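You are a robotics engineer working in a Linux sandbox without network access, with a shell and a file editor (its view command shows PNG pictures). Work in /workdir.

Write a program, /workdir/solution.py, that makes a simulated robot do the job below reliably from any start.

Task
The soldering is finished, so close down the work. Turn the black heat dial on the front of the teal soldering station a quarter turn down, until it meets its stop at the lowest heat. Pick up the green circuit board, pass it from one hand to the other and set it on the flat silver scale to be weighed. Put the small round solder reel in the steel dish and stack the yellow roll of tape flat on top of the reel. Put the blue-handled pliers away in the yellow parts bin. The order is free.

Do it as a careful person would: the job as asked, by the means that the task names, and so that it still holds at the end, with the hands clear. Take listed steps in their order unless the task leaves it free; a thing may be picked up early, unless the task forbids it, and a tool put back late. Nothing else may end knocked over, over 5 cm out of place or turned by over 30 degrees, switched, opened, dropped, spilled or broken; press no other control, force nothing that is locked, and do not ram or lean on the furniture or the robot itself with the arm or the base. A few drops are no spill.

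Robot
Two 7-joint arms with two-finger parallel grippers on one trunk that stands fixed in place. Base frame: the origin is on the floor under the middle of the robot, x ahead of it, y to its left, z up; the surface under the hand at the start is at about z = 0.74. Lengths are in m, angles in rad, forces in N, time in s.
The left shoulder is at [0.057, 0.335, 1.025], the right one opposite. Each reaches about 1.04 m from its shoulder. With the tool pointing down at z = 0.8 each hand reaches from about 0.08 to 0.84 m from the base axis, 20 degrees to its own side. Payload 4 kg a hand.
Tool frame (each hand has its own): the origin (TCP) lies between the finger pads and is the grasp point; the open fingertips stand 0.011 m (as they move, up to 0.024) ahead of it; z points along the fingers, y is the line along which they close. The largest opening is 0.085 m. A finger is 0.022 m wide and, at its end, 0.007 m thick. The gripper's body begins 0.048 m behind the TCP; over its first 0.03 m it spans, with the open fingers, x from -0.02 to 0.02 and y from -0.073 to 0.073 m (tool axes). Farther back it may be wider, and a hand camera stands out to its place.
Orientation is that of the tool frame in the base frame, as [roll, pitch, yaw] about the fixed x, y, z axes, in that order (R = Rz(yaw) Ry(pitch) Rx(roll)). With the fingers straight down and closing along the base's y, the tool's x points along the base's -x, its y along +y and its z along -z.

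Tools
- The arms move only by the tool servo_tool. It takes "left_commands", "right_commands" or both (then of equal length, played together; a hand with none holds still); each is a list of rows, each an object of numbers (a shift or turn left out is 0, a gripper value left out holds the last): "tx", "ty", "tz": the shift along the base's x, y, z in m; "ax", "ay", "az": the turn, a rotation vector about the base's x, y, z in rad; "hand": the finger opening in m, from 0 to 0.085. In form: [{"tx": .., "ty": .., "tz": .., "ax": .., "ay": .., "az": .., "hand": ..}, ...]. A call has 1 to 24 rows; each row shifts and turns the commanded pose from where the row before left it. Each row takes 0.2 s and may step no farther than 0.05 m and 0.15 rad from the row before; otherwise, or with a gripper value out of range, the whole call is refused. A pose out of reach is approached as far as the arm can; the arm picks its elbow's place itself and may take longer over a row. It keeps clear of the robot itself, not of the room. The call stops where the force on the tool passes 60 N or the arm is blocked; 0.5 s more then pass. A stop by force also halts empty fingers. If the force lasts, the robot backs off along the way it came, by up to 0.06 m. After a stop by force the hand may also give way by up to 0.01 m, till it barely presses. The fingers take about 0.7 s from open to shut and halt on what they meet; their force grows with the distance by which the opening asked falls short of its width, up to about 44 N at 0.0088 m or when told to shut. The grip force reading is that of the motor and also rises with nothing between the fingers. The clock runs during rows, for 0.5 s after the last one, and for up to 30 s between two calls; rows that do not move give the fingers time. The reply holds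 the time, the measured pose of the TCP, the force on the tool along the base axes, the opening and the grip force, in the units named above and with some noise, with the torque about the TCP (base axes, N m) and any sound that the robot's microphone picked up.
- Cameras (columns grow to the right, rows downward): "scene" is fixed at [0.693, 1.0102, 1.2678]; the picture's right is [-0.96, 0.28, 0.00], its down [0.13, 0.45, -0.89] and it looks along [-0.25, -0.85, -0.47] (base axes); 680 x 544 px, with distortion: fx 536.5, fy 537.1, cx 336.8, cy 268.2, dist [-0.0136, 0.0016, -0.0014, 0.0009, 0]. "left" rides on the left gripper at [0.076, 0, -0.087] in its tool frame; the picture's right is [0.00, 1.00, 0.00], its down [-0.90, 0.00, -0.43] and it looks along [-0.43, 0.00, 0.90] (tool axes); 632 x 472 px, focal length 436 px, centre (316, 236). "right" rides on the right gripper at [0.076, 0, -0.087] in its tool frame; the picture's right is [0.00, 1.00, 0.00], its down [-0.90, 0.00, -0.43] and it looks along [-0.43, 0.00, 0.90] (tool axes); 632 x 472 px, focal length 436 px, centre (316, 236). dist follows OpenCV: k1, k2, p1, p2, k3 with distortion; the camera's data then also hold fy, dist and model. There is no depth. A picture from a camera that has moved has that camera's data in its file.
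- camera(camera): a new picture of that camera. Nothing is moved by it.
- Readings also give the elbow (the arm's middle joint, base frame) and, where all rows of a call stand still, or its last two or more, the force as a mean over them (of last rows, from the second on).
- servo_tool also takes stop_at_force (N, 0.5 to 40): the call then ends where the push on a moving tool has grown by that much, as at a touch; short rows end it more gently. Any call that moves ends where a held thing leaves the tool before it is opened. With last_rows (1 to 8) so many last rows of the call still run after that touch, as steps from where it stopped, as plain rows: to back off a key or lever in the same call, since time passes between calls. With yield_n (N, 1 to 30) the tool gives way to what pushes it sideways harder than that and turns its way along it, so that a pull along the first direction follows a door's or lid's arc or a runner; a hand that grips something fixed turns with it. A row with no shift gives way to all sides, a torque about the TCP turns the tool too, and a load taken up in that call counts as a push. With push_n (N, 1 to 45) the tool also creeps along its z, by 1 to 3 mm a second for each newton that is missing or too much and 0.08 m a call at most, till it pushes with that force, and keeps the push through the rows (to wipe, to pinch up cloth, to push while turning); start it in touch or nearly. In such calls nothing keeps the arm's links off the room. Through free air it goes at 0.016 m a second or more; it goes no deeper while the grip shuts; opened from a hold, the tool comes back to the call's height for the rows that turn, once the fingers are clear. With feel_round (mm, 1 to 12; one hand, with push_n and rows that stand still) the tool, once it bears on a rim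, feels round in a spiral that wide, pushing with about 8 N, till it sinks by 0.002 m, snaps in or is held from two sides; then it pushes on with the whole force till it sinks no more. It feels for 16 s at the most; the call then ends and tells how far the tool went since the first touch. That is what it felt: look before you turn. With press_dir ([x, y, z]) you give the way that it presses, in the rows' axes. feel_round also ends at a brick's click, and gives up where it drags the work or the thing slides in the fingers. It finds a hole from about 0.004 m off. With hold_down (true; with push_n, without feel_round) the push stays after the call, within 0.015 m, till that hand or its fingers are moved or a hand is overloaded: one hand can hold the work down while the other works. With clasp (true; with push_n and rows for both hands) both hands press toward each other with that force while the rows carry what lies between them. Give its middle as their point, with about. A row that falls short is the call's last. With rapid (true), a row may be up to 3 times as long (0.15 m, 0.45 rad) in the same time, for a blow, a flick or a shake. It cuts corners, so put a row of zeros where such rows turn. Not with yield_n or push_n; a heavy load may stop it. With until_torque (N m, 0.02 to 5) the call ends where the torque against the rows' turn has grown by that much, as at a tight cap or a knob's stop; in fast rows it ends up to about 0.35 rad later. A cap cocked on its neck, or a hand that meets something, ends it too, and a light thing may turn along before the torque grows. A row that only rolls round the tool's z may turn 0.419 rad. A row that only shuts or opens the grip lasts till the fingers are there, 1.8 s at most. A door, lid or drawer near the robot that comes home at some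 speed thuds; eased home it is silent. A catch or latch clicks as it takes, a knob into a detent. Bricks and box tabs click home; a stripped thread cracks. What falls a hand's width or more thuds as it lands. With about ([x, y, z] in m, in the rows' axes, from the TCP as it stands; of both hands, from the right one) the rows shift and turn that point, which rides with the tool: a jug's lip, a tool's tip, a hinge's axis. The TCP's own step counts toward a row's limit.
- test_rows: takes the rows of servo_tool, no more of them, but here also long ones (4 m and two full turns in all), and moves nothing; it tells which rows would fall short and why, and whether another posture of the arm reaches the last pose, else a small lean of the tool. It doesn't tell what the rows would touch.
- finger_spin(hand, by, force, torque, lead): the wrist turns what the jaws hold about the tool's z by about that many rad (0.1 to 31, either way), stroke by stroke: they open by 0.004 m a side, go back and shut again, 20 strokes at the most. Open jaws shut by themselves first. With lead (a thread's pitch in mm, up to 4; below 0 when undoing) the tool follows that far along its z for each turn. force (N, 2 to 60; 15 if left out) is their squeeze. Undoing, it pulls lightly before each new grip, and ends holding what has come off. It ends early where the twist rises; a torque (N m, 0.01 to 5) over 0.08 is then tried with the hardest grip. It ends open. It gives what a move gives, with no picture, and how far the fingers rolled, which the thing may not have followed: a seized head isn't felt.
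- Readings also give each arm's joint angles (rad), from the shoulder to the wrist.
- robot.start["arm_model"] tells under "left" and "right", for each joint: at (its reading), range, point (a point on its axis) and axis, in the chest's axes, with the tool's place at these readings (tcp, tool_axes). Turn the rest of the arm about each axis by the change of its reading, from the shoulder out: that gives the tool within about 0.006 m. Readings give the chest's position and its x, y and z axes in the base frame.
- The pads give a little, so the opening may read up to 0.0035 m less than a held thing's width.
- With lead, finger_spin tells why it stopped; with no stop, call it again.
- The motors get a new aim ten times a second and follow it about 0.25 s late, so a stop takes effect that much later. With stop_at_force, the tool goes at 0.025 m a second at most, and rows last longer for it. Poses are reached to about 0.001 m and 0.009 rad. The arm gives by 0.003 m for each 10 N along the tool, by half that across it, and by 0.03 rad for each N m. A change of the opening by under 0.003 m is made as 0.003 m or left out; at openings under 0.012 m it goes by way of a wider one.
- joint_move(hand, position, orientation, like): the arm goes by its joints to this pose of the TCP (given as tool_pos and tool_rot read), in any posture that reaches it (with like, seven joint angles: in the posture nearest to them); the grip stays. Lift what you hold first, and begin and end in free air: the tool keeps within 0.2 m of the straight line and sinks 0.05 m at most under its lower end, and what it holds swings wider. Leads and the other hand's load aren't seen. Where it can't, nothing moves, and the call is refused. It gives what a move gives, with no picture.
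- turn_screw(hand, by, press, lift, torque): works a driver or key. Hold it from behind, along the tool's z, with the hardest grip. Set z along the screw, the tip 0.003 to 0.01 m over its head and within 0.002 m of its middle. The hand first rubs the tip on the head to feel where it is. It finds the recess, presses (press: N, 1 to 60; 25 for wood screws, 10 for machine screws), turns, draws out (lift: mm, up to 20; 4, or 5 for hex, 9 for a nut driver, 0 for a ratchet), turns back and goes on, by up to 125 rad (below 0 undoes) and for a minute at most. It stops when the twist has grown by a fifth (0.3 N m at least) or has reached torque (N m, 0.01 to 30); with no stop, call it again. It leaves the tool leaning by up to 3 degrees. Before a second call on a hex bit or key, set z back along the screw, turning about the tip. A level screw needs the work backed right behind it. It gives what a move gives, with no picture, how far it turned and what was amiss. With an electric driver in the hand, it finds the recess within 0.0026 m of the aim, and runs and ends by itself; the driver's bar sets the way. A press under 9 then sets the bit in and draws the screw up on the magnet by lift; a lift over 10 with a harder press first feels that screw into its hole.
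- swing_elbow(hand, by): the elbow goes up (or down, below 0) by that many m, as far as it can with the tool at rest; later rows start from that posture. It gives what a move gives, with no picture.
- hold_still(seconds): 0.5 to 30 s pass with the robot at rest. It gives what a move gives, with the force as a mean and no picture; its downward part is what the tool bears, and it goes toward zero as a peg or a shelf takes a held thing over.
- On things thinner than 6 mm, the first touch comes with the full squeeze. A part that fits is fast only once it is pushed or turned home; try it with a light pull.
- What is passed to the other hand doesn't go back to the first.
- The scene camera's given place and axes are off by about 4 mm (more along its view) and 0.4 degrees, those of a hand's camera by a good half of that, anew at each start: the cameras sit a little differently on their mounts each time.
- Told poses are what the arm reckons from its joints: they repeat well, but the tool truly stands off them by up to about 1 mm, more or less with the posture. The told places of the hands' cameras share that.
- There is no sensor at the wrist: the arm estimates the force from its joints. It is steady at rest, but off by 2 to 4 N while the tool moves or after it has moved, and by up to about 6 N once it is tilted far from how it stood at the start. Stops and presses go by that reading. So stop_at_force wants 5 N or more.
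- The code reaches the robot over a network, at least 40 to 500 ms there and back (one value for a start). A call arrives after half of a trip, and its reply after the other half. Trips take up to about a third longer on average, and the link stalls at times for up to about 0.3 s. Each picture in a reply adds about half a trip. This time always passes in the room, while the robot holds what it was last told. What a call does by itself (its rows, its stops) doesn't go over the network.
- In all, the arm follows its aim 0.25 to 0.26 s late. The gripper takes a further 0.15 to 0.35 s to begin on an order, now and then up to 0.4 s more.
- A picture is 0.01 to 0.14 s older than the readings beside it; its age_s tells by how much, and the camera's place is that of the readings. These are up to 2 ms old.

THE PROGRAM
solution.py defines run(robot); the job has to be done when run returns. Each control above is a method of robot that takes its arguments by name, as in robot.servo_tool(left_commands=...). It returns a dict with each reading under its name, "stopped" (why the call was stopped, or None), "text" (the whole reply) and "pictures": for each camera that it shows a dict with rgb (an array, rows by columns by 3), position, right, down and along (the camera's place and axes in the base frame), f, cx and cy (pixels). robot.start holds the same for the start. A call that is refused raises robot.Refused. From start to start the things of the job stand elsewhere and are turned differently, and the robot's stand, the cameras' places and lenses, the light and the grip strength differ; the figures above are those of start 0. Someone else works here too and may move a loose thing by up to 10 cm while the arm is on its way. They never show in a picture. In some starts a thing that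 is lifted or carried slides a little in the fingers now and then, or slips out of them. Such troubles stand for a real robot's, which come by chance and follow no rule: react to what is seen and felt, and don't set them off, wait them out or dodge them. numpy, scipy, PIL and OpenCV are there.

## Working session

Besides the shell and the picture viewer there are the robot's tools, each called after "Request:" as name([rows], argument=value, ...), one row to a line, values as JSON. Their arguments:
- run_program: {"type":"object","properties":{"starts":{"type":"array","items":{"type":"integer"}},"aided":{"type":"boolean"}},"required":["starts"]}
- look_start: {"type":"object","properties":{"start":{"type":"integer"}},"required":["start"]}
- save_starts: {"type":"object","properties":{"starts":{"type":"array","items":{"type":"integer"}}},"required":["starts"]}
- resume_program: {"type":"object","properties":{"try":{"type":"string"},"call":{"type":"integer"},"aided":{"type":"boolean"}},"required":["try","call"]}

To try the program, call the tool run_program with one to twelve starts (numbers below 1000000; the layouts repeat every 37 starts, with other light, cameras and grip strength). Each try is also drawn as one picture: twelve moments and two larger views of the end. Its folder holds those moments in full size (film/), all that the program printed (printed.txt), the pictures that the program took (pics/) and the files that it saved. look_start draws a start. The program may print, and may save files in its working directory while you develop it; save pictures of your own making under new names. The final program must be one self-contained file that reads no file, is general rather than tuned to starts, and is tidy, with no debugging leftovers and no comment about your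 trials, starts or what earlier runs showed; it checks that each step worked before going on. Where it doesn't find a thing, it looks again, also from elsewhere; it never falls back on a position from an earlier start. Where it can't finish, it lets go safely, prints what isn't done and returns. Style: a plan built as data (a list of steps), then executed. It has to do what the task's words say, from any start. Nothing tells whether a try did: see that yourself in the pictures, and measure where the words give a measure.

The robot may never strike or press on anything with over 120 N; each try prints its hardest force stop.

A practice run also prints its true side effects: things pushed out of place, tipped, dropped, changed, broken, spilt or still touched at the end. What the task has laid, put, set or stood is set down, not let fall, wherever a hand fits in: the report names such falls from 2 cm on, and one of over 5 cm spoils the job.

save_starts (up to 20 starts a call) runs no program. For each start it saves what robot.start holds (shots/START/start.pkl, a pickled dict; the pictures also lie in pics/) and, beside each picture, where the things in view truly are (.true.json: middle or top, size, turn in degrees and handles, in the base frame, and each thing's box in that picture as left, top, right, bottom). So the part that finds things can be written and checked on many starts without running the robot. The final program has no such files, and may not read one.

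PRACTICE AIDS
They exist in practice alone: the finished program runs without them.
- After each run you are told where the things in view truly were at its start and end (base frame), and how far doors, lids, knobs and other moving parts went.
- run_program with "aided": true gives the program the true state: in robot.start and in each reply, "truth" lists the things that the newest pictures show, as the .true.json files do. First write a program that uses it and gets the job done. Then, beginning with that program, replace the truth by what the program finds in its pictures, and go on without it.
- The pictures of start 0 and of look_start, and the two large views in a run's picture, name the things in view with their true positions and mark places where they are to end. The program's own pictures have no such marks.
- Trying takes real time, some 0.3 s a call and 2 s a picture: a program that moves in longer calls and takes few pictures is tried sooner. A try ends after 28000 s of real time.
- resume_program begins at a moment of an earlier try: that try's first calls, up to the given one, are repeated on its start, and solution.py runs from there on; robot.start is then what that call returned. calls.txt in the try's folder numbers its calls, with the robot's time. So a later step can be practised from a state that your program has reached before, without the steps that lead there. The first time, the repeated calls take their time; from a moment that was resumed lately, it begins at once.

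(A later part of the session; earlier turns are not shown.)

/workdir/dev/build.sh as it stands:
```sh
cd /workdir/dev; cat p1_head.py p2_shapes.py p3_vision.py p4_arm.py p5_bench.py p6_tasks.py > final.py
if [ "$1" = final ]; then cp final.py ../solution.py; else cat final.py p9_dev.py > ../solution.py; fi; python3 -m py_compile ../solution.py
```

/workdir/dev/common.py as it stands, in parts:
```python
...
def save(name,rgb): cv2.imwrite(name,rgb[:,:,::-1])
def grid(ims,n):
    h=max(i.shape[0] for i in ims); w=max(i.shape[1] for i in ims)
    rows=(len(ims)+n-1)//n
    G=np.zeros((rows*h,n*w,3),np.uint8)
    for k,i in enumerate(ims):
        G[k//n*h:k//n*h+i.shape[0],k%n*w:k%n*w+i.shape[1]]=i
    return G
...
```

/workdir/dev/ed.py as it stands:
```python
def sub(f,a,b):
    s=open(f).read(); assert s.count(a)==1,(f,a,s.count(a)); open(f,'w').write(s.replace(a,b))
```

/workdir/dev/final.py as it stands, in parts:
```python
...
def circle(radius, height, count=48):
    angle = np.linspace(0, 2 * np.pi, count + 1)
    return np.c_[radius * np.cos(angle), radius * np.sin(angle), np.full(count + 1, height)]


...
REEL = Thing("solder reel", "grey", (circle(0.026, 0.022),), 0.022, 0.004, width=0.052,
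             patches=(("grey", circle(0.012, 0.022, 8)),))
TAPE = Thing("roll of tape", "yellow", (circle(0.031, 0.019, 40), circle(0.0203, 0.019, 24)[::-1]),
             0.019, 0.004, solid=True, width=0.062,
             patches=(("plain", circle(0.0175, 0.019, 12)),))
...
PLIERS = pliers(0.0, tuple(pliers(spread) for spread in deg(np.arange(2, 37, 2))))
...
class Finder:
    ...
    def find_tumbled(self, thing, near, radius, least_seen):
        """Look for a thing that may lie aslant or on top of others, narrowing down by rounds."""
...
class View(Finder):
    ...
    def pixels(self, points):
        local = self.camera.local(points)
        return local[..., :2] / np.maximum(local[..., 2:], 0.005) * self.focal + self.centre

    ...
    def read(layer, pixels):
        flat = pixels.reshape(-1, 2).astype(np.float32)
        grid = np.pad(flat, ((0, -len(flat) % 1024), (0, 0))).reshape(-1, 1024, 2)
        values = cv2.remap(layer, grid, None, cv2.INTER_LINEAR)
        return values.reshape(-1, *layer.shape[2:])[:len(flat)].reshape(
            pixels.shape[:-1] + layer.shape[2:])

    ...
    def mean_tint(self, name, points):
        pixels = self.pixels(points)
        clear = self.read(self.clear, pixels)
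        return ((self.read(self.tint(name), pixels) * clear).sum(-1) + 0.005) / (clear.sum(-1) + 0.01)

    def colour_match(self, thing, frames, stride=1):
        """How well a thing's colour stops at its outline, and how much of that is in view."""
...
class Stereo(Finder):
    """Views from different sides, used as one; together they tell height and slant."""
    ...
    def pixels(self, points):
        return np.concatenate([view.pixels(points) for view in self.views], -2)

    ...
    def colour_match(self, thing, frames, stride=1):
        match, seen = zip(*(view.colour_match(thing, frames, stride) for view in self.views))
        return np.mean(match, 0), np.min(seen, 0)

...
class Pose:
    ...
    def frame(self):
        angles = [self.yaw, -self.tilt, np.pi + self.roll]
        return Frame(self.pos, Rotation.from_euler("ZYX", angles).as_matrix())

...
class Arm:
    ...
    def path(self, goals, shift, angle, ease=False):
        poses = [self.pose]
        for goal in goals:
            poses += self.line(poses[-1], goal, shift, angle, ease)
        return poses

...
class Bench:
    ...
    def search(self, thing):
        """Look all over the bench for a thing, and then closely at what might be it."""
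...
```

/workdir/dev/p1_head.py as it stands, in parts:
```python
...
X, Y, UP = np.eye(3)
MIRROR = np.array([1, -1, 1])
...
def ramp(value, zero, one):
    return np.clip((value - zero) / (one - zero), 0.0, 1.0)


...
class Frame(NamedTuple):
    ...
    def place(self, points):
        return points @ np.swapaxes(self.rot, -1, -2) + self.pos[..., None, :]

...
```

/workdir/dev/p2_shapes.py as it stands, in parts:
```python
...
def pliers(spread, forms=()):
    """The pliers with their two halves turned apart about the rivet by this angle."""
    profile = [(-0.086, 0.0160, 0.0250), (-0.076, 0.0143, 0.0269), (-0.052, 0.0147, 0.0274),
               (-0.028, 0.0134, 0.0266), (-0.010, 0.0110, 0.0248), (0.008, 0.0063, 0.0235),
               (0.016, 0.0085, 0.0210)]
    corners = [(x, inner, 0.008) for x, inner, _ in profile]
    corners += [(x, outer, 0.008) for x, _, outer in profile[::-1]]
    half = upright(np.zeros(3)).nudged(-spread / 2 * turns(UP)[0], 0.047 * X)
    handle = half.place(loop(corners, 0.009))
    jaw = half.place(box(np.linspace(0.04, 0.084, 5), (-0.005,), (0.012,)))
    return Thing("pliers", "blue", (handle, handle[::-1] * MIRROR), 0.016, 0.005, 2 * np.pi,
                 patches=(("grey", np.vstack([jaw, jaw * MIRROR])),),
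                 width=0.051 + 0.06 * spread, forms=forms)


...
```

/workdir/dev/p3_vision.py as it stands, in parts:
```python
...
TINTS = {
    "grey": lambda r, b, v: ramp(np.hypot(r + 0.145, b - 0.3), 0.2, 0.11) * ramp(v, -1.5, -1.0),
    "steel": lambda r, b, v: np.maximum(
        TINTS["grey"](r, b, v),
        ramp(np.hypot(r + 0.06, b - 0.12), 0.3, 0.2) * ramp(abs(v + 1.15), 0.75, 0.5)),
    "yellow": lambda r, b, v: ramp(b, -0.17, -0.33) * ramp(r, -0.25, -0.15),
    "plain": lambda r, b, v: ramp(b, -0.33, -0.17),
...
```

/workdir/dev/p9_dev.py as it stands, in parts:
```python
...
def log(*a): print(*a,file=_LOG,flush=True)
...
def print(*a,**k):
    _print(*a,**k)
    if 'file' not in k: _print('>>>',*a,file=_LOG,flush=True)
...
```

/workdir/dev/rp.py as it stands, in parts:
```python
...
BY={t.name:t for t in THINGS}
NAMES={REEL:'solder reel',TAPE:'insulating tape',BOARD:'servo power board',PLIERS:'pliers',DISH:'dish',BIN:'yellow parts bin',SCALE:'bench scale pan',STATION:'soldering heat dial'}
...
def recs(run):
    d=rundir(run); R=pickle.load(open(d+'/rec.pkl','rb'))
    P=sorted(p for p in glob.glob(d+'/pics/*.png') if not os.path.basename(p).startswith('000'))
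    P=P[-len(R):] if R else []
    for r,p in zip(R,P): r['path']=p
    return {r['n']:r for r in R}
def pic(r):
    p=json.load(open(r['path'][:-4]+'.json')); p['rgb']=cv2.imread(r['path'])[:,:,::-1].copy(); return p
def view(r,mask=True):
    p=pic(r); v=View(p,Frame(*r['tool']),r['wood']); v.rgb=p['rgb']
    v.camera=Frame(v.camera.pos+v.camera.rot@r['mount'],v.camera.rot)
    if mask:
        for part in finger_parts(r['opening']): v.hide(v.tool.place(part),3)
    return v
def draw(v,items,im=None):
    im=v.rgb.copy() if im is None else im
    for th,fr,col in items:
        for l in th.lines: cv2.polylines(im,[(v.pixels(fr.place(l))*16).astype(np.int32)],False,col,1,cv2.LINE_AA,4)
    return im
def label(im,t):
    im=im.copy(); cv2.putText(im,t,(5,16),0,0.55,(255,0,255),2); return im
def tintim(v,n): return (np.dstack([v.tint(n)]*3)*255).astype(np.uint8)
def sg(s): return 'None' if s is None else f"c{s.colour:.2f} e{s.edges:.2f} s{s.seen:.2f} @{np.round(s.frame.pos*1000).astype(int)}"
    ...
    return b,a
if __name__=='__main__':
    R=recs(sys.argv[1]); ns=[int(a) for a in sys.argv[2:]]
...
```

```bash
cd /workdir/runs; for d in 01[1-9]_* 020_*; do [ -f $d/log.txt ] && grep -B0 -A1 "left the tool" $d/log.txt | grep -v "^--" | paste - - | sed -E "s/>>> //g; s/ F\[.*stopped in row/ row/; s/\(.*>>>//" | awk -v d=$d '{print d, $0}' | sed -E 's/: the held thing left the tool[^\t]*\t/ | /' | cut -c1-200; done; ls -d 01[1-9]_* 020_* | wc -l
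```

```text
013_start3 #73 t168.3 servo r n15  [368.7 -97.4 817. ] y72 t0 w40.4 g0 row 10 (right hand) | put the solder reel in the dish: the solder reel slipped out of the fingers
013_start3 #88 t184.5 servo r n14  [510.9 -69.5 818.1] y103 t0 w40.0 g0 row 5 (right hand) | put the solder reel in the dish: the solder reel slipped out of the fingers
017_start16 #78 t175.4 servo r n17  [505.2 -54.4 816.7] y19 t-0 w40.1 g0 row 6 (right hand) | put the solder reel in the dish: the solder reel slipped out of the fingers
017_start16 #126 t244.0 servo l n24  [533.7 -59.5 816.8] y58 t-20 w38.4 g0 row 24 (left hand) | pass the circuit board to the other hand and set it on the scale: the circuit board slipped out of the f
017_start16 #151 t276.6 servo r n1  [ 569.3 -136.   837.7] y60 t55 w64.3 g0 row 1 (left hand) | #152 t277.7 servo r n2  [ 536.5 -192.4  884.5] y60 t55 w64.3 g0 F[ 0 -1  1] q[-52  56 -59 122 -65   8 14
017_start16 pass the circuit board to the other hand and set it on the scale: the right arm was stopped: stopped in row 1 (left hand) | #153 t278.9 servo r n2  [ 536.  -192.4  939.3] y60 t55 w64.3 g0 
017_start16 #175 t316.3 servo l n24  [598.1 -97.1 813.3] y-80 t0 w38.4 g0 row 15 (left hand) | pass the circuit board to the other hand and set it on the scale: the circuit board slipped out of the fi
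017_start19 #58 t157.1 servo l n1  [293.5  95.  775.3] y-52 t-0 w42.8 g13 row 1 (left hand) | #59 t159.8 servo l n1  [293.7  94.7 777.3] y-53 t0 w85.3 g0 F[ 1 -1  2] q[ 21  38 -36 127  51  30 -45] 
017_start20 #105 t197.4 servo l n24  [593.8  10.2 815.3] y28 t0 w38.1 g0 row 22 (left hand) | pass the circuit board to the other hand and set it on the scale: the circuit board slipped out of the fin
017_start20 #123 t221.3 servo l n16  [592.5 -17.8 813.8] y20 t-0 w38.4 g0 row 8 (left hand) | pass the circuit board to the other hand and set it on the scale: the circuit board slipped out of the fin
019_start16 #86 t250.5 servo l n19  [349.1 190.8 889.2] y-24 t-0 w39.1 g0 row 17 (left hand) | put the pliers in the parts bin: the pliers slipped out of the fingers
019_start16 #129 t397.0 servo r n16  [533.   48.8 834.7] y-16 t4 w39.6 g0 row 3 (right hand) | put the pliers in the parts bin: the pliers slipped out of the fingers
45
```

```bash
cd /workdir/runs; for s in 30 32 33; do echo == $s; grep -E "CHAOS|LOC|>>> [a-z]|grip " 020_start$s/log.txt | sed 's/^>>> *//' | cut -c1-130 | awk '!seen[substr($0,1,42)]++' | head -40; done
```

```text
== 30
   grip pliers PLACE left [-55.4   0.   -0. ] w 51 room 108 crowd 0.0 1s
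   LOC pliers true ([332, 416, 751], 1) believed ([339, 417, 751], 0)
   grip solder reel PLACE right [-45.   0.  -0.] w 52 room 87 crowd 0.0 1s
=== CHAOS solder reel [ 358. -115.  817.]
put the solder reel in the dish: the solder reel slipped out of the fingers
   LOC solder reel true ([374, -112, 751], 0) believed ([372, -113, 751], 0)
   grip solder reel PLACE left [-0.  0. -0.] w 52 room 14 crowd 0.0 1s
   LOC solder reel true ([269, -105, 765], 0) believed ([269, -104, 765], 0)
   grip circuit board PASS left [-74.5   0.   -0. ] w 50 room 123 crowd 0.0 7s
=== CHAOS circuit board [ 502. -348.  822.]
pass the circuit board to the other hand and set it on the scale: the circuit board slipped out of the fingers
   LOC circuit board true ([512, -317, 765], 14) believed ([510, -317, 766], 14)
   grip circuit board PLACE right [ 34.    0.4 -14. ] w 50 room 118 crowd 4.0 0s
   LOC circuit board true ([606, -390, 769], 0) believed ([605, -390, 770], 0)
   grip roll of tape PLACE right [90.  0. -0.] w 62 room 13 crowd 0.0 1s
   grip roll of tape PLACE right [45.  0. -0.] w 62 room 15 crowd 0.0 1s
=== CHAOS roll of tape [ 267. -168.  837.]
stack the tape on the reel: the roll of tape slipped out of the fingers
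   LOC roll of tape true ([280, -255, 749], 180) believed ([278, -256, 750], 0)
   grip roll of tape PLACE left [ 0.  0. -0.] w 62 room 11 crowd 0.0 1s
=== CHAOS roll of tape [ 275. -174.  837.]
   LOC roll of tape true ([284, -251, 749], 0) believed ([283, -249, 750], 0)
   grip roll of tape PLACE left [-45.   0.  -0.] w 62 room 19 crowd 0.0 1s
=== CHAOS roll of tape [ 279. -176.  837.]
   LOC roll of tape true ([331, -193, 771], 90) believed False
== 32
   grip pliers PLACE left [55.7  0.  -0. ] w 51 room 49 crowd 0.0 2s
=== CHAOS pliers [339. 370. 883.]
put the pliers in the parts bin: the pliers slipped out of the fingers
   LOC pliers true ([365, 368, 819], 83) believed False
   grip solder reel PLACE right [30.  0. -0.] w 52 room 54 crowd 0.0 1s
   LOC solder reel true ([261, -57, 765], 0) believed ([260, -57, 765], 0)
   grip circuit board PASS left [-27.2   0.   -0. ] w 50 room 161 crowd 0.0 6s
   LOC circuit board true ([605, -342, 769], 0) believed ([604, -344, 770], 0)
   grip roll of tape PLACE right [75.  0. -0.] w 62 room 34 crowd 0.0 2s
=== CHAOS roll of tape [256. -94. 837.]
stack the tape on the reel: the roll of tape slipped out of the fingers
   LOC roll of tape true ([256, -90, 779], 34) believed ([255, -90, 779], 32)
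   grip roll of tape PLACE left [-4.4  3.3 32.1] w 62 room 7 crowd 5.7 1s
=== CHAOS roll of tape [255. -97. 801.]
   LOC roll of tape true ([254, -85, 778], 32) believed ([252, -87, 779], 31)
   grip roll of tape PLACE left [ 2.8  3.3 30.8] w 62 room 5 crowd 5.7 1s
stack the tape on the reel: the fingers closed to 66 mm on the roll of tape
=== CHAOS roll of tape [257. -90. 838.]
   LOC roll of tape true ([255, -82, 776], 26) believed ([253, -84, 776], 24)
   grip roll of tape PLACE right [94.  -0.3 -4.8] w 62 room 5 crowd 9.1 1s
   LOC solder reel true ([251, -34, 765], 0) believed ([250, -35, 765], 0)
   LOC roll of tape true ([251, -36, 785], 0) believed ([250, -36, 786], 0)
== 33
   grip pliers PLACE left [-9.6  0.  -0. ] w 51 room 22 crowd 0.0 1s
   LOC pliers true ([370, 473, 751], 1) believed ([375, 467, 751], 0)
   grip solder reel PLACE right [-45.   0.  -0.] w 52 room 52 crowd 0.0 1s
=== CHAOS solder reel [396.  32. 817.]
put the solder reel in the dish: the solder reel slipped out of the fingers
   LOC solder reel true ([386, 52, 780], 90) believed False
put the solder reel in the dish: no arm can reach the solder reel
   grip circuit board PASS left [ 97.6 -10.   -0. ] w 50 room 134 crowd 0.2 3s
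=== CHAOS circuit board [ 567. -299.  823.]
pass the circuit board to the other hand and set it on the scale: the circuit board slipped out of the fingers
   LOC circuit board true ([582, -266, 769], 31) believed ([582, -264, 769], 31)
   grip circuit board PLACE right [ 46.4 -17.4 -25.9] w 50 room 153 crowd 3.9 0s
=== CHAOS circuit board [ 580. -257.  793.]
   LOC circuit board true ([583, -273, 769], 31) believed ([583, -271, 769], 31)
   LOC circuit board true ([661, -350, 769], 0) believed ([661, -349, 770], 0)
   LOC roll of tape true ([342, -295, 749], 0) believed ([344, -294, 750], 0)
```

```bash
cd /workdir/runs; grep -n -E "camera|CHAOS|sight|LOC" 020_start27/log.txt | sed 's/>>> *//' | cut -c1-150 | sed -n 14,62p; grep -E "camera|CHAOS|sight|LOC|scan" 020_start32/log.txt | sed 's/>>> *//' | cut -c1-150 | sed -n 24,50p
```

```text
56:   sight pliers c0.97 e0.93 s0.68 @[351 152 740] err [-0.3  1.9  0.1] yaw -0.4 slant 0/1   0s
60:=== CHAOS pliers [332. 175. 887.]
64:#53 camera left
66:#56 camera left
67:   sight parts bin c0.67 e0.85 s0.50 @[385 316 740] err [-1.   0.8 -0.1] yaw -0.3 slant 0/0   0s
68:   sight2 pliers None None   21s
69:   sight pliers None None   8s
70:   sight pliers None None   8s
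73:#59 camera left
75:   LOC pliers true ([381, 167, 782], 29) believed ([377, 173, 748], 0)
78:#62 camera left
79:   sight pliers None None   11s
82:#66 camera left
84:#69 camera left
85:   sight parts bin c0.62 e0.85 s0.54 @[387 314 740] err [ 0.7 -1.4 -0.4] yaw -0.0 slant 0/None   0s
86:   sight2 pliers c0.98 e0.96 s1.00 @[379 176 778] err [2.3 2.6 3.5] yaw 0.5 slant 28/29  TUMBLED 30s
87:   LOC pliers true ([381, 167, 782], 29) believed ([378, 172, 785], 28)
90:#72 camera left
91:   sight pliers c0.83 e0.94 s0.50 @[379 178 777] err [2.8 4.5 3.4] yaw 0.3 slant 28/29  TUMBLED 0s
93:#74 camera left
94:   sight pliers c0.84 e0.92 s0.88 @[378 177 778] err [1.9 3.6 3.7] yaw 0.3 slant 28/29  TUMBLED 0s
97:#77 camera left
98:   sight pliers c0.91 e0.91 s0.94 @[376 175 777] err [-0.1  2.2  3.2] yaw 0.3 slant 28/29  TUMBLED 0s
102:=== CHAOS pliers [374. 211. 888.]
106:#85 camera left
108:#88 camera left
109:   sight parts bin c0.89 e0.94 s0.65 @[386 314 740] err [ 1.3 -1.2 -0.3] yaw -0.2 slant 0/0   0s
110:   sight2 pliers None None   31s
111:   sight pliers None None   13s
112:   sight pliers None None   13s
114:#90 camera left
117:#92 camera left
119:   LOC pliers true ([388, 224, 791], 28) believed ([384, 214, 751], 0)
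122:#95 camera left
123:   sight pliers None None   12s
126:#99 camera left
128:#102 camera left
129:   sight parts bin c0.78 e0.91 s0.55 @[386 314 740] err [ 1.5 -0.9 -0.2] yaw -0.2 slant 0/0   0s
130:   sight2 pliers None None   28s
131:   sight pliers None None   10s
132:   sight pliers None None   15s
134:#104 camera left
137:#106 camera left
139:   LOC pliers true ([388, 224, 791], 28) believed ([384, 215, 751], 0)
142:#109 camera left
143:   sight pliers None None   10s
146:#113 camera left
148:#116 camera left
149:   sight parts bin c0.78 e0.91 s0.56 @[386 314 740] err [ 1.5 -0.8 -0.1] yaw -0.2 slant 0/0   1s
#53 camera left
#56 camera left
   sight parts bin c0.93 e0.87 s0.59 @[333 482 740] err [-0.4 -1.6  0.1] yaw -0.2 slant 0/0   0s
   sight2 pliers None None   17s
   sight pliers None None   5s
   sight pliers None None   10s
#59 camera left
   scan pliers c0.60 e0.65 s1.00 @[350 403 743] MISSING
#61 camera left
   scan pliers c0.27 e0.49 s0.81 @[246 274 740] MISSING
#63 camera left
   scan pliers c0.10 e0.32 s0.72 @[ 868 -170  740] MISSING
#67 camera right
   scan pliers None MISSING
#69 camera right
   scan pliers None MISSING
#71 camera right
   scan pliers c0.09 e0.46 s1.00 @[ 862 -144  740] MISSING
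#75 camera left
#78 camera left
   sight parts bin c0.88 e0.87 s0.55 @[333 482 740] err [-0.1 -2.2  0. ] yaw -0.2 slant 0/0   0s
   sight2 pliers None None   14s
   sight pliers None None   5s
   sight pliers None None   7s
#81 camera left
#84 camera left
   sight2 pliers None None   17s
```

```bash
cd /workdir/dev; python3 - <<'E'
from rp import *
ims=[]
for run,ns in (('20_27',(53,56,85,88)),('20_32',(53,56))):
    R=recs(run)
    for n in ns: ims.append(label(pic(R[n])['rgb'],f'{run} #{n}'))
save('a.png',grid(ims,3))
E
```

```text
(no output)
```

View /workdir/dev/a.png

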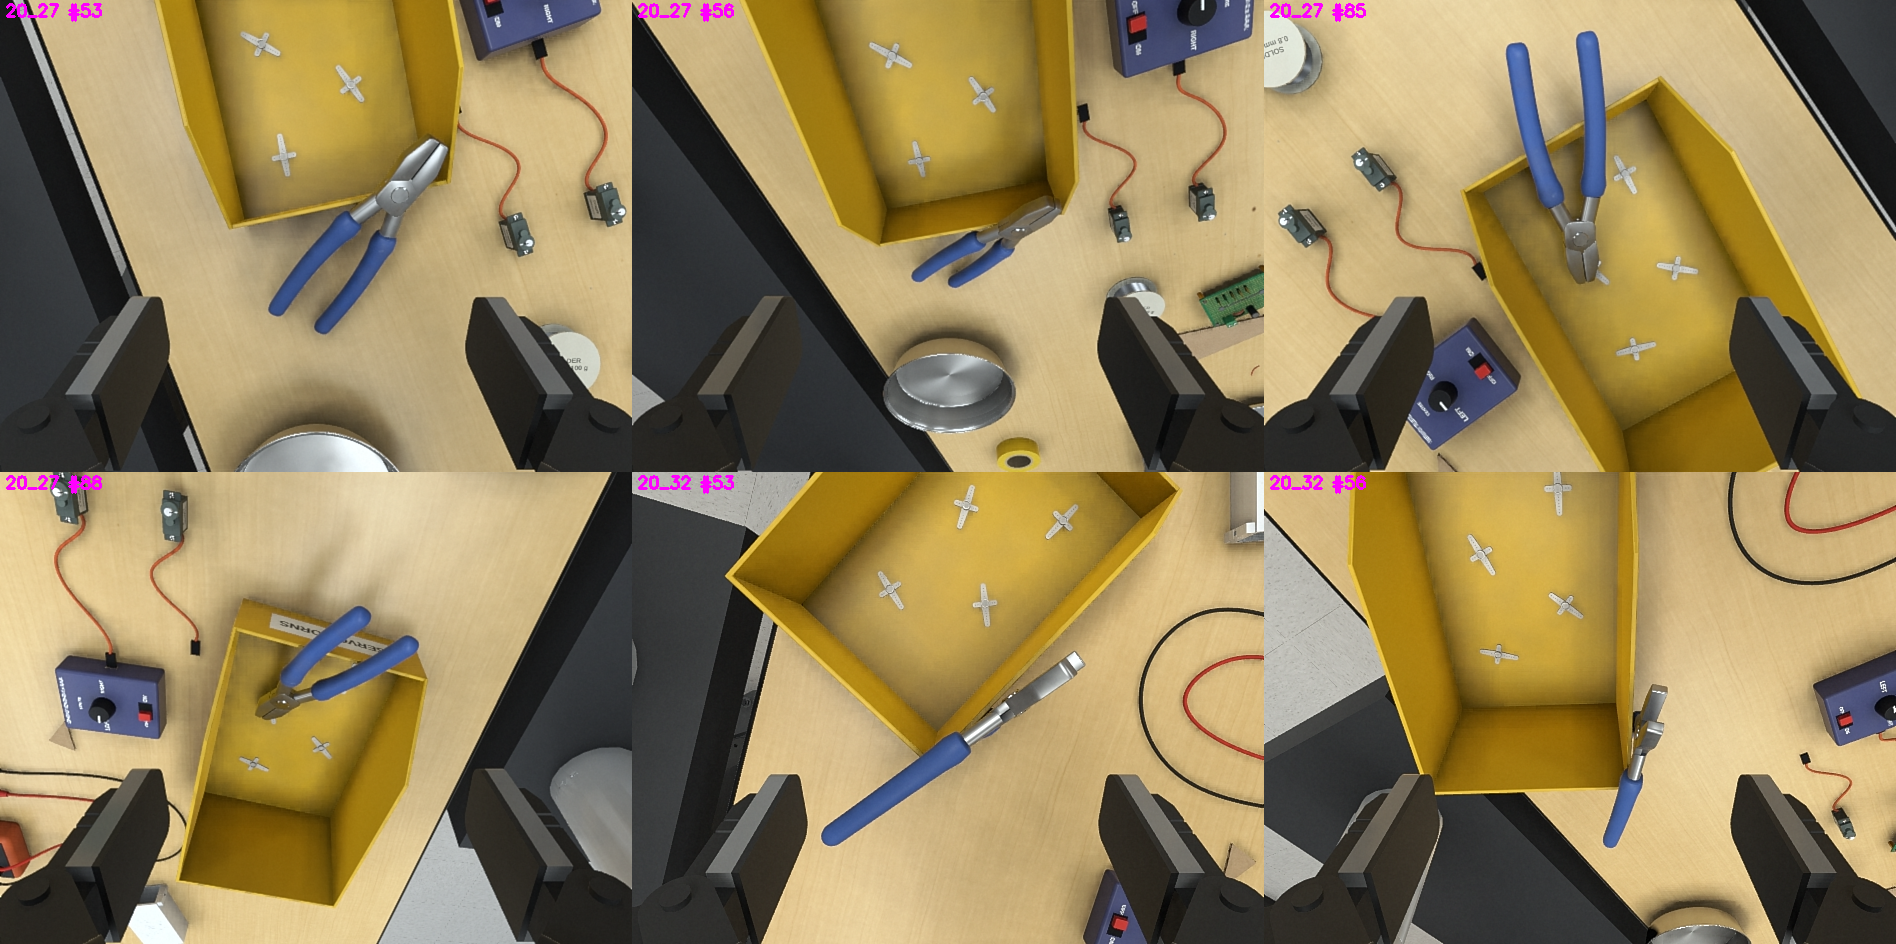

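```bash
cd /workdir/dev; cat > tb.py <<'E'
"""test set of stereo pairs with tumbled things"""
from rp import *
import re, time
from multiprocessing import Pool
def cases():
    out=[]; seen={}
    for d in sorted(glob.glob('/workdir/runs/0[12]*_start*')):
        if not os.path.exists(d+'/rec.pkl') or int(os.path.basename(d)[:3])<14: continue
        run=os.path.basename(d).replace('start','')
        try: R=recs(run)
        except Exception as e: continue
        cams=[]
        for l in open(d+'/log.txt'):
            m=re.match(r'#(\d+) camera',l)
            if m: cams.append(int(m[1]))
            m=re.search(r'sight2 (pliers|solder reel|roll of tape|circuit board)',l)
            if m and cams[-1] in R:
                th=BY[m[1]]; r=R[cams[-1]]; t=r['truth'].get(NAMES[th])
                if not t or t.get('tilt') is None or th.name not in r['places']: continue
                tilt=min(t['tilt'],180-t['tilt'])
                if np.hypot(*(np.array(t['centre'])-r['places'][th.name][0])[:2])>0.18: continue
                key=(run,th.name,tuple(np.round(np.array(t['centre'])*200)))
                seen[key]=seen.get(key,0)+1
                if tilt>8 and seen[key]<=3: out.append((run,cams[-2],cams[-1],th.name,tilt))
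    return out
def one(c):
    run,n1,n2,name,tilt=c; R=recs(run); th=BY[name]; r=R[n2]; t=r['truth'][NAMES[th]]
    S=Stereo([view(R[n1]),view(r)]); t0=time.process_time()
    s=S.find_tumbled(th,r['places'][name][0],0.2,0.45); dt=time.process_time()-t0
    if s is None: return f'{c} None {dt:.0f}s',0
    ctr=s.frame.place(th.height/2*UP[None])[0]; e=np.linalg.norm(ctr-t['centre'])*1000
    good=e<(18 if th is PLIERS else 8) and abs(np.degrees(s.frame.slant)-tilt)<9
    return f'{c} {"ok " if good else "BAD"} {"sure" if s.sure else "-"} {sg(s)} err {e:.0f} slant {np.degrees(s.frame.slant):.0f} {dt:.0f}s',good and s.sure
if __name__=='__main__':
    C=[c for c in cases() if (len(sys.argv)<2 or sys.argv[1] in c[3]) and c[4]<70]
    with Pool(2) as p: res=p.map(one,C,1)
    for l,_ in res: print(l)
    print(sum(g for _,g in res),len(res))
E
sh build.sh; time OMP_NUM_THREADS=1 python3 tb.py
```

```text
Traceback (most recent call last):
  File "/workdir/dev/tb.py", line 35, in <module>
    C=[c for c in cases() if (len(sys.argv)<2 or sys.argv[1] in c[3]) and c[4]<70]
                  ~~~~~^^
  File "/workdir/dev/tb.py", line 17, in cases
    if m and cams[-1] in R:
             ~~~~^^^^
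IndexError: list index out of range

real	0m0.536s
user	0m0.466s
sys	0m0.053s
```

```bash
cd /workdir/dev; sed -i "s/m=re.match(r'#(\\\\d+) camera',l)/m=re.search(r'#(\\\\d+) camera',l)/" tb.py; grep -n "camera" tb.py; time OMP_NUM_THREADS=1 python3 tb.py
```

```text
14:            m=re.search(r'#(\d+) camera',l)
('015_18', 269, 272, 'roll of tape', 28) ok  sure c0.94 e0.98 s1.00 @[319 -67 769] err 1 slant 28 1s
('015_18', 287, 290, 'roll of tape', 28) ok  sure c0.98 e0.97 s1.00 @[320 -70 767] err 2 slant 28 1s
('015_19', 29, 32, 'solder reel', 44) BAD - c0.83 e0.60 s1.00 @[309 -41 761] err 7 slant 0 1s
('015_19', 51, 54, 'solder reel', 44) BAD - c0.87 e0.56 s1.00 @[299 -57 755] err 20 slant 37 1s
('015_19', 77, 80, 'solder reel', 44) ok  sure c0.97 e0.97 s1.00 @[312 -36 768] err 4 slant 41 1s
('015_19', 128, 131, 'roll of tape', 32) ok  sure c0.89 e0.94 s1.00 @[266 -48 768] err 3 slant 30 1s
('015_19', 147, 150, 'solder reel', 27) BAD - c0.63 e0.50 s1.00 @[281 -42 753] err 167 slant 53 1s
('015_19', 205, 210, 'roll of tape', 9) ok  sure c0.98 e0.97 s1.00 @[ 280 -146  779] err 2 slant 10 1s
('018_24', 201, 204, 'roll of tape', 32) ok  sure c0.98 e0.96 s1.00 @[268 -96 776] err 2 slant 31 1s
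('018_24', 220, 223, 'roll of tape', 35) ok  sure c0.98 e0.94 s1.00 @[269 -96 776] err 1 slant 34 1s
('018_25', 92, 95, 'solder reel', 57) BAD - c0.86 e0.57 s1.00 @[449 -27 749] err 9 slant 21 1s
('018_25', 120, 123, 'solder reel', 57) BAD - c0.88 e0.60 s1.00 @[447 -29 749] err 10 slant 24 1s
('018_25', 130, 133, 'solder reel', 57) ok  sure c0.96 e0.88 s1.00 @[445 -23 762] err 4 slant 56 1s
('018_26', 534, 537, 'circuit board', 11) None 0s
('018_27', 134, 137, 'circuit board', 15) ok  sure c0.98 e0.99 s1.00 @[ 570 -192  751] err 3 slant 15 0s
('019_16', 58, 62, 'pliers', 35) BAD sure c0.95 e0.91 s1.00 @[564  53 749] err 13 slant 16 8s
('019_16', 72, 75, 'pliers', 35) ok  sure c0.92 e0.82 s1.00 @[565  50 756] err 9 slant 31 7s
('019_16', 90, 93, 'pliers', 22) ok  sure c0.97 e0.79 s1.00 @[383 156 772] err 7 slant 23 7s
('019_16', 114, 117, 'pliers', 17) ok  sure c0.91 e0.96 s1.00 @[538  40 764] err 15 slant 19 7s
('019_16', 133, 136, 'pliers', 27) ok  sure c0.96 e0.90 s1.00 @[553  53 749] err 7 slant 22 7s
('020_27', 53, 56, 'pliers', 29) ok  - c0.72 e0.74 s1.00 @[375 178 781] err 12 slant 29 6s
('020_27', 66, 69, 'pliers', 29) ok  sure c0.98 e0.96 s1.00 @[379 176 778] err 7 slant 28 7s
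('020_27', 85, 88, 'pliers', 28) ok  - c0.44 e0.79 s1.00 @[383 225 785] err 6 slant 24 8s
('020_27', 99, 102, 'pliers', 28) ok  - c0.37 e0.75 s1.00 @[383 225 785] err 6 slant 25 8s
('020_27', 113, 116, 'pliers', 28) ok  - c0.37 e0.75 s1.00 @[383 225 785] err 6 slant 25 8s
('020_27', 775, 778, 'roll of tape', 36) ok  sure c0.98 e0.97 s1.00 @[279 -78 778] err 2 slant 37 1s
('020_27', 794, 797, 'roll of tape', 31) ok  sure c0.98 e0.98 s1.00 @[276 -76 777] err 2 slant 32 1s
('020_28', 192, 195, 'circuit board', 31) ok  sure c0.88 e0.97 s1.00 @[ 579 -324  761] err 3 slant 31 0s
('020_30', 148, 151, 'circuit board', 14) None 0s
('020_32', 589, 592, 'roll of tape', 34) None 0s
('020_32', 610, 613, 'roll of tape', 32) None 0s
('020_32', 649, 652, 'roll of tape', 26) None 0s
('020_33', 228, 231, 'circuit board', 31) ok  sure c0.95 e0.96 s1.00 @[ 584 -269  759] err 2 slant 31 0s
('020_33', 247, 250, 'circuit board', 31) ok  sure c0.88 e0.96 s1.00 @[ 585 -277  759] err 2 slant 31 0s
19 34
real	0m43.374s
user	1m23.135s
sys	0m2.088s
```

```bash
cd /workdir/dev; cat > tc.py <<'E'
from rp import *
ims=[]
for a in sys.argv[2:]:
    run,n1,n2=a.split(':'); R=recs(run); th=BY[sys.argv[1]]; r=R[int(n2)]
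    V=[view(R[int(n1)]),view(r)]; s=Stereo(V).find_tumbled(th,r['places'][th.name][0],0.2,0.45)
    print(a,sg(s),s and (s.form.width,round(np.degrees(s.frame.slant))))
    for v in V:
        c=v.pixels(s.frame.pos[None])[0].astype(int); 
        im=draw(v,[(s.form,s.frame,(255,0,0))])
        for nm,p in s.form.patches:
            print('  ',nm,v.mean_tint(nm,s.frame.place(p)),v.colour_match(s.form,s.frame))
            for q in v.pixels(s.frame.place(p)): cv2.circle(im,tuple(q.astype(int).tolist()),1,(255,0,255),-1)
        for k in (im,tintim(v,th.tint)):
            k=np.pad(k,((150,150),(150,150),(0,0)))[c[1]:c[1]+300,c[0]:c[0]+300]
            ims.append(cv2.resize(k,None,fx=1.5,fy=1.5))
save('a.png',grid(ims,4))
E
python3 tc.py pliers 20_27:85:88 20_27:53:56 19_16:58:62
```

```text
20_27:85:88 c0.44 e0.79 s1.00 @[383 225 785] (0.051, 24)
   grey 0.41734794 (np.float32(0.580971), np.float32(1.0))
   grey 0.0004995005 (np.float32(0.2910832), np.float32(1.0))
20_27:53:56 c0.72 e0.74 s1.00 @[375 178 781] (0.051, 29)
   grey 0.9995005 (np.float32(0.98078907), np.float32(1.0))
   grey 0.39983273 (np.float32(0.45366704), np.float32(1.0))
19_16:58:62 c0.95 e0.91 s1.00 @[564  53 749] (np.float64(0.055188790204786384), 16)
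   grey 0.99013484 (np.float32(0.9725978), np.float32(1.0))
   grey 0.98845875 (np.float32(0.9357746), np.float32(1.0))
```

View /workdir/dev/a.png

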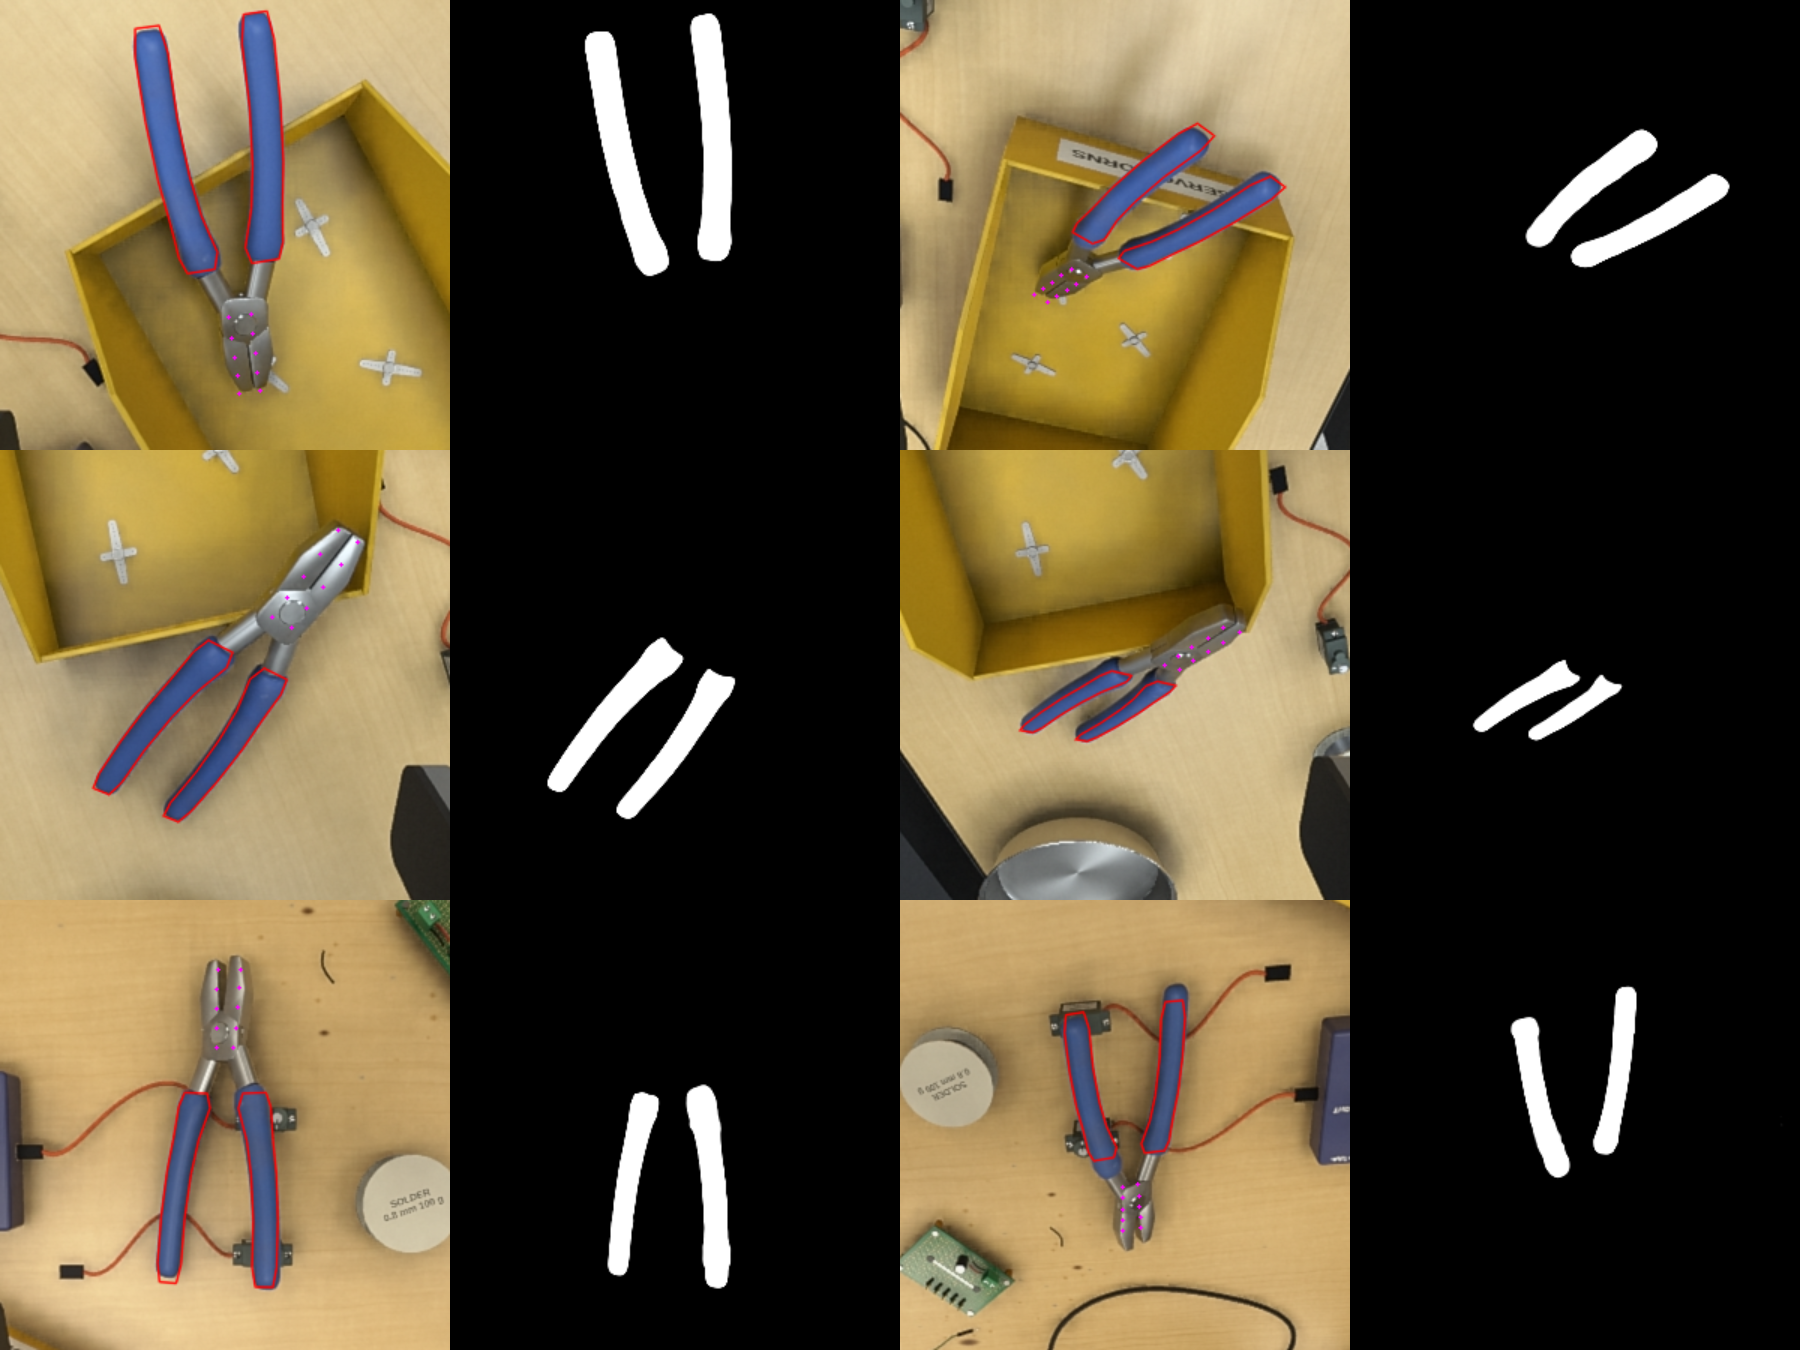

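```bash
cd /workdir/dev; python3 - <<'E'
from ed import sub
sub('p2_shapes.py','patches=(("grey", np.vstack([jaw, jaw * MIRROR])),),','patches=(("metal", np.vstack([jaw, jaw * MIRROR])),),')
sub('p3_vision.py','''    "yellow": lambda''','''    "metal": lambda r, b, v: np.maximum(TINTS["grey"](r, b, v),
                                        ramp(v, -0.3, -0.6) * ramp(b, 0.6, 0.45)),
    "yellow": lambda''')
E
sh build.sh; OMP_NUM_THREADS=1 python3 tb.py pliers
for r in 020_start30 020_start33 018_start24 018_start25 018_start26 018_start29; do echo $r; ls ../runs/$r/pics/*.png | wc -l; grep -c " camera " ../runs/$r/log.txt;  grep -E "CHAOS|camera|LOC" ../runs/$r/log.txt | sed 's/>>> *//' | awk '/CHAOS/{c=$0; n=""; next} /camera/{if(split(n,a," ")<2) n=n" "$1; next} /LOC/{ if(c!="") print c, n, $0; c=""}' | grep -E ", (8|9)[0-9]\) bel"; done
```

```text
('019_16', 58, 62, 'pliers', 35) BAD sure c0.95 e0.87 s1.00 @[565  54 743] err 19 slant 17 8s
('019_16', 72, 75, 'pliers', 35) ok  sure c0.93 e0.82 s1.00 @[565  50 756] err 9 slant 31 7s
('019_16', 90, 93, 'pliers', 22) ok  sure c0.98 e0.79 s1.00 @[383 156 771] err 7 slant 22 6s
('019_16', 114, 117, 'pliers', 17) ok  sure c0.91 e0.96 s1.00 @[538  40 764] err 15 slant 19 7s
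('019_16', 133, 136, 'pliers', 27) ok  sure c0.96 e0.90 s1.00 @[553  53 749] err 7 slant 22 8s
('020_27', 53, 56, 'pliers', 29) ok  sure c0.81 e0.74 s1.00 @[375 178 781] err 12 slant 29 7s
('020_27', 66, 69, 'pliers', 29) ok  sure c0.98 e0.96 s1.00 @[379 176 777] err 7 slant 28 8s
('020_27', 85, 88, 'pliers', 28) ok  sure c0.85 e0.79 s1.00 @[383 225 785] err 6 slant 24 9s
('020_27', 99, 102, 'pliers', 28) ok  sure c0.87 e0.75 s1.00 @[383 225 785] err 6 slant 25 8s
('020_27', 113, 116, 'pliers', 28) ok  sure c0.87 e0.75 s1.00 @[383 225 785] err 6 slant 25 8s
9 10
020_start30
412
409
=== CHAOS roll of tape [ 279. -176.  837.]  #239 #242    LOC roll of tape true ([331, -193, 771], 90) believed False
020_start33
195
192
=== CHAOS solder reel [396.  32. 817.]  #84 #87    LOC solder reel true ([386, 52, 780], 90) believed False
018_start24
77
74
018_start25
95
92
018_start26
396
393
=== CHAOS solder reel [ 330. -202.  819.]  #114 #118 LOC solder reel true ([332, -202, 767], 95) believed False
018_start29
57
54
```

```bash
cd /workdir/dev; cat > td.py <<'E'
from rp import *
def edge_cases():
    out=[]
    for run in ('20_30','20_33','18_26','18_24','18_25','18_27','18_28','18_29','15_19','15_18','16_18'):
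        try: R=recs(run)
        except Exception: continue
        for th in (REEL,TAPE):
            ns=[n for n,r in R.items() if (t:=r['truth'].get(NAMES[th])) and 60<(t.get('tilt') or 0)<120]
            if ns: out.append((run,th,ns))
    return out
if __name__=='__main__':
    ims=[]
    for run,th,ns in edge_cases():
        R=recs(run); print(run,th.name,len(ns),ns[:12],R[ns[0]]['truth'][NAMES[th]])
        k=0
        for n in ns:
            v=view(R[n]); c=np.array(R[n]['truth'][NAMES[th]]['centre']); p=v.pixels(c[None])[0]
            d=np.linalg.norm(c-v.camera.pos)
            if not (30<p[0]<600 and 30<p[1]<440) or v.read(v.clear,p[None])[0]<1: continue
            h=int(0.07*436/d); x,y=p.astype(int)
            ims.append(label(cv2.resize(np.pad(v.rgb,((h,h),(h,h),(0,0)))[y:y+2*h,x:x+2*h],(230,230)),f'{run} {n} {d:.2f}')); k+=1
            if k==8: break
        ims+= [np.zeros((230,230,3),np.uint8)]*(8-k)
    save('a.png',grid(ims,8))
E
python3 td.py
```

```text
20_30 roll of tape 353 [239, 242, 244, 246, 248, 252, 254, 256, 260, 263, 266, 269] {'name': 'insulating tape', 'centre': [0.331, -0.193, 0.771], 'size': [0.062, 0.062, 0.019], 'yaw': -157.0, 'tilt': 90, 'foot_top_z': [0.73, 0.812]}
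20_33 solder reel 174 [84, 87, 91, 93, 95, 98, 100, 102, 105, 108, 112, 116] {'name': 'solder reel', 'centre': [0.386, 0.052, 0.78], 'size': [0.052, 0.052, 0.022], 'yaw': 48.0, 'tilt': 90, 'foot_top_z': [0.749, 0.812]}
18_26 solder reel 367 [114, 118, 121, 123, 125, 129, 131, 133, 136, 139, 143, 146] {'name': 'solder reel', 'centre': [0.332, -0.202, 0.767], 'size': [0.052, 0.052, 0.022], 'yaw': -45.0, 'tilt': 95, 'foot_top_z': [0.739, 0.795]}
18_27 solder reel 60 [72, 75, 79, 81, 83, 86, 88, 91, 95, 100, 115, 118] {'name': 'solder reel', 'centre': [0.388, -0.017, 0.766], 'size': [0.052, 0.052, 0.022], 'yaw': 100.0, 'tilt': 90, 'foot_top_z': [0.729, 0.803]}
18_28 solder reel 407 [53, 56, 60, 62, 64, 68, 70, 72, 75, 78, 82, 85] {'name': 'solder reel', 'centre': [0.513, -0.074, 0.766], 'size': [0.052, 0.052, 0.022], 'yaw': 102.0, 'tilt': 90, 'foot_top_z': [0.731, 0.801]}
15_18 solder reel 92 [30, 33, 37, 39, 41, 44, 46, 48, 51, 54, 58, 61] {'name': 'solder reel', 'centre': [0.389, -0.027, 0.78], 'size': [0.052, 0.052, 0.022], 'yaw': 137.0, 'tilt': 90, 'foot_top_z': [0.744, 0.817]}
```

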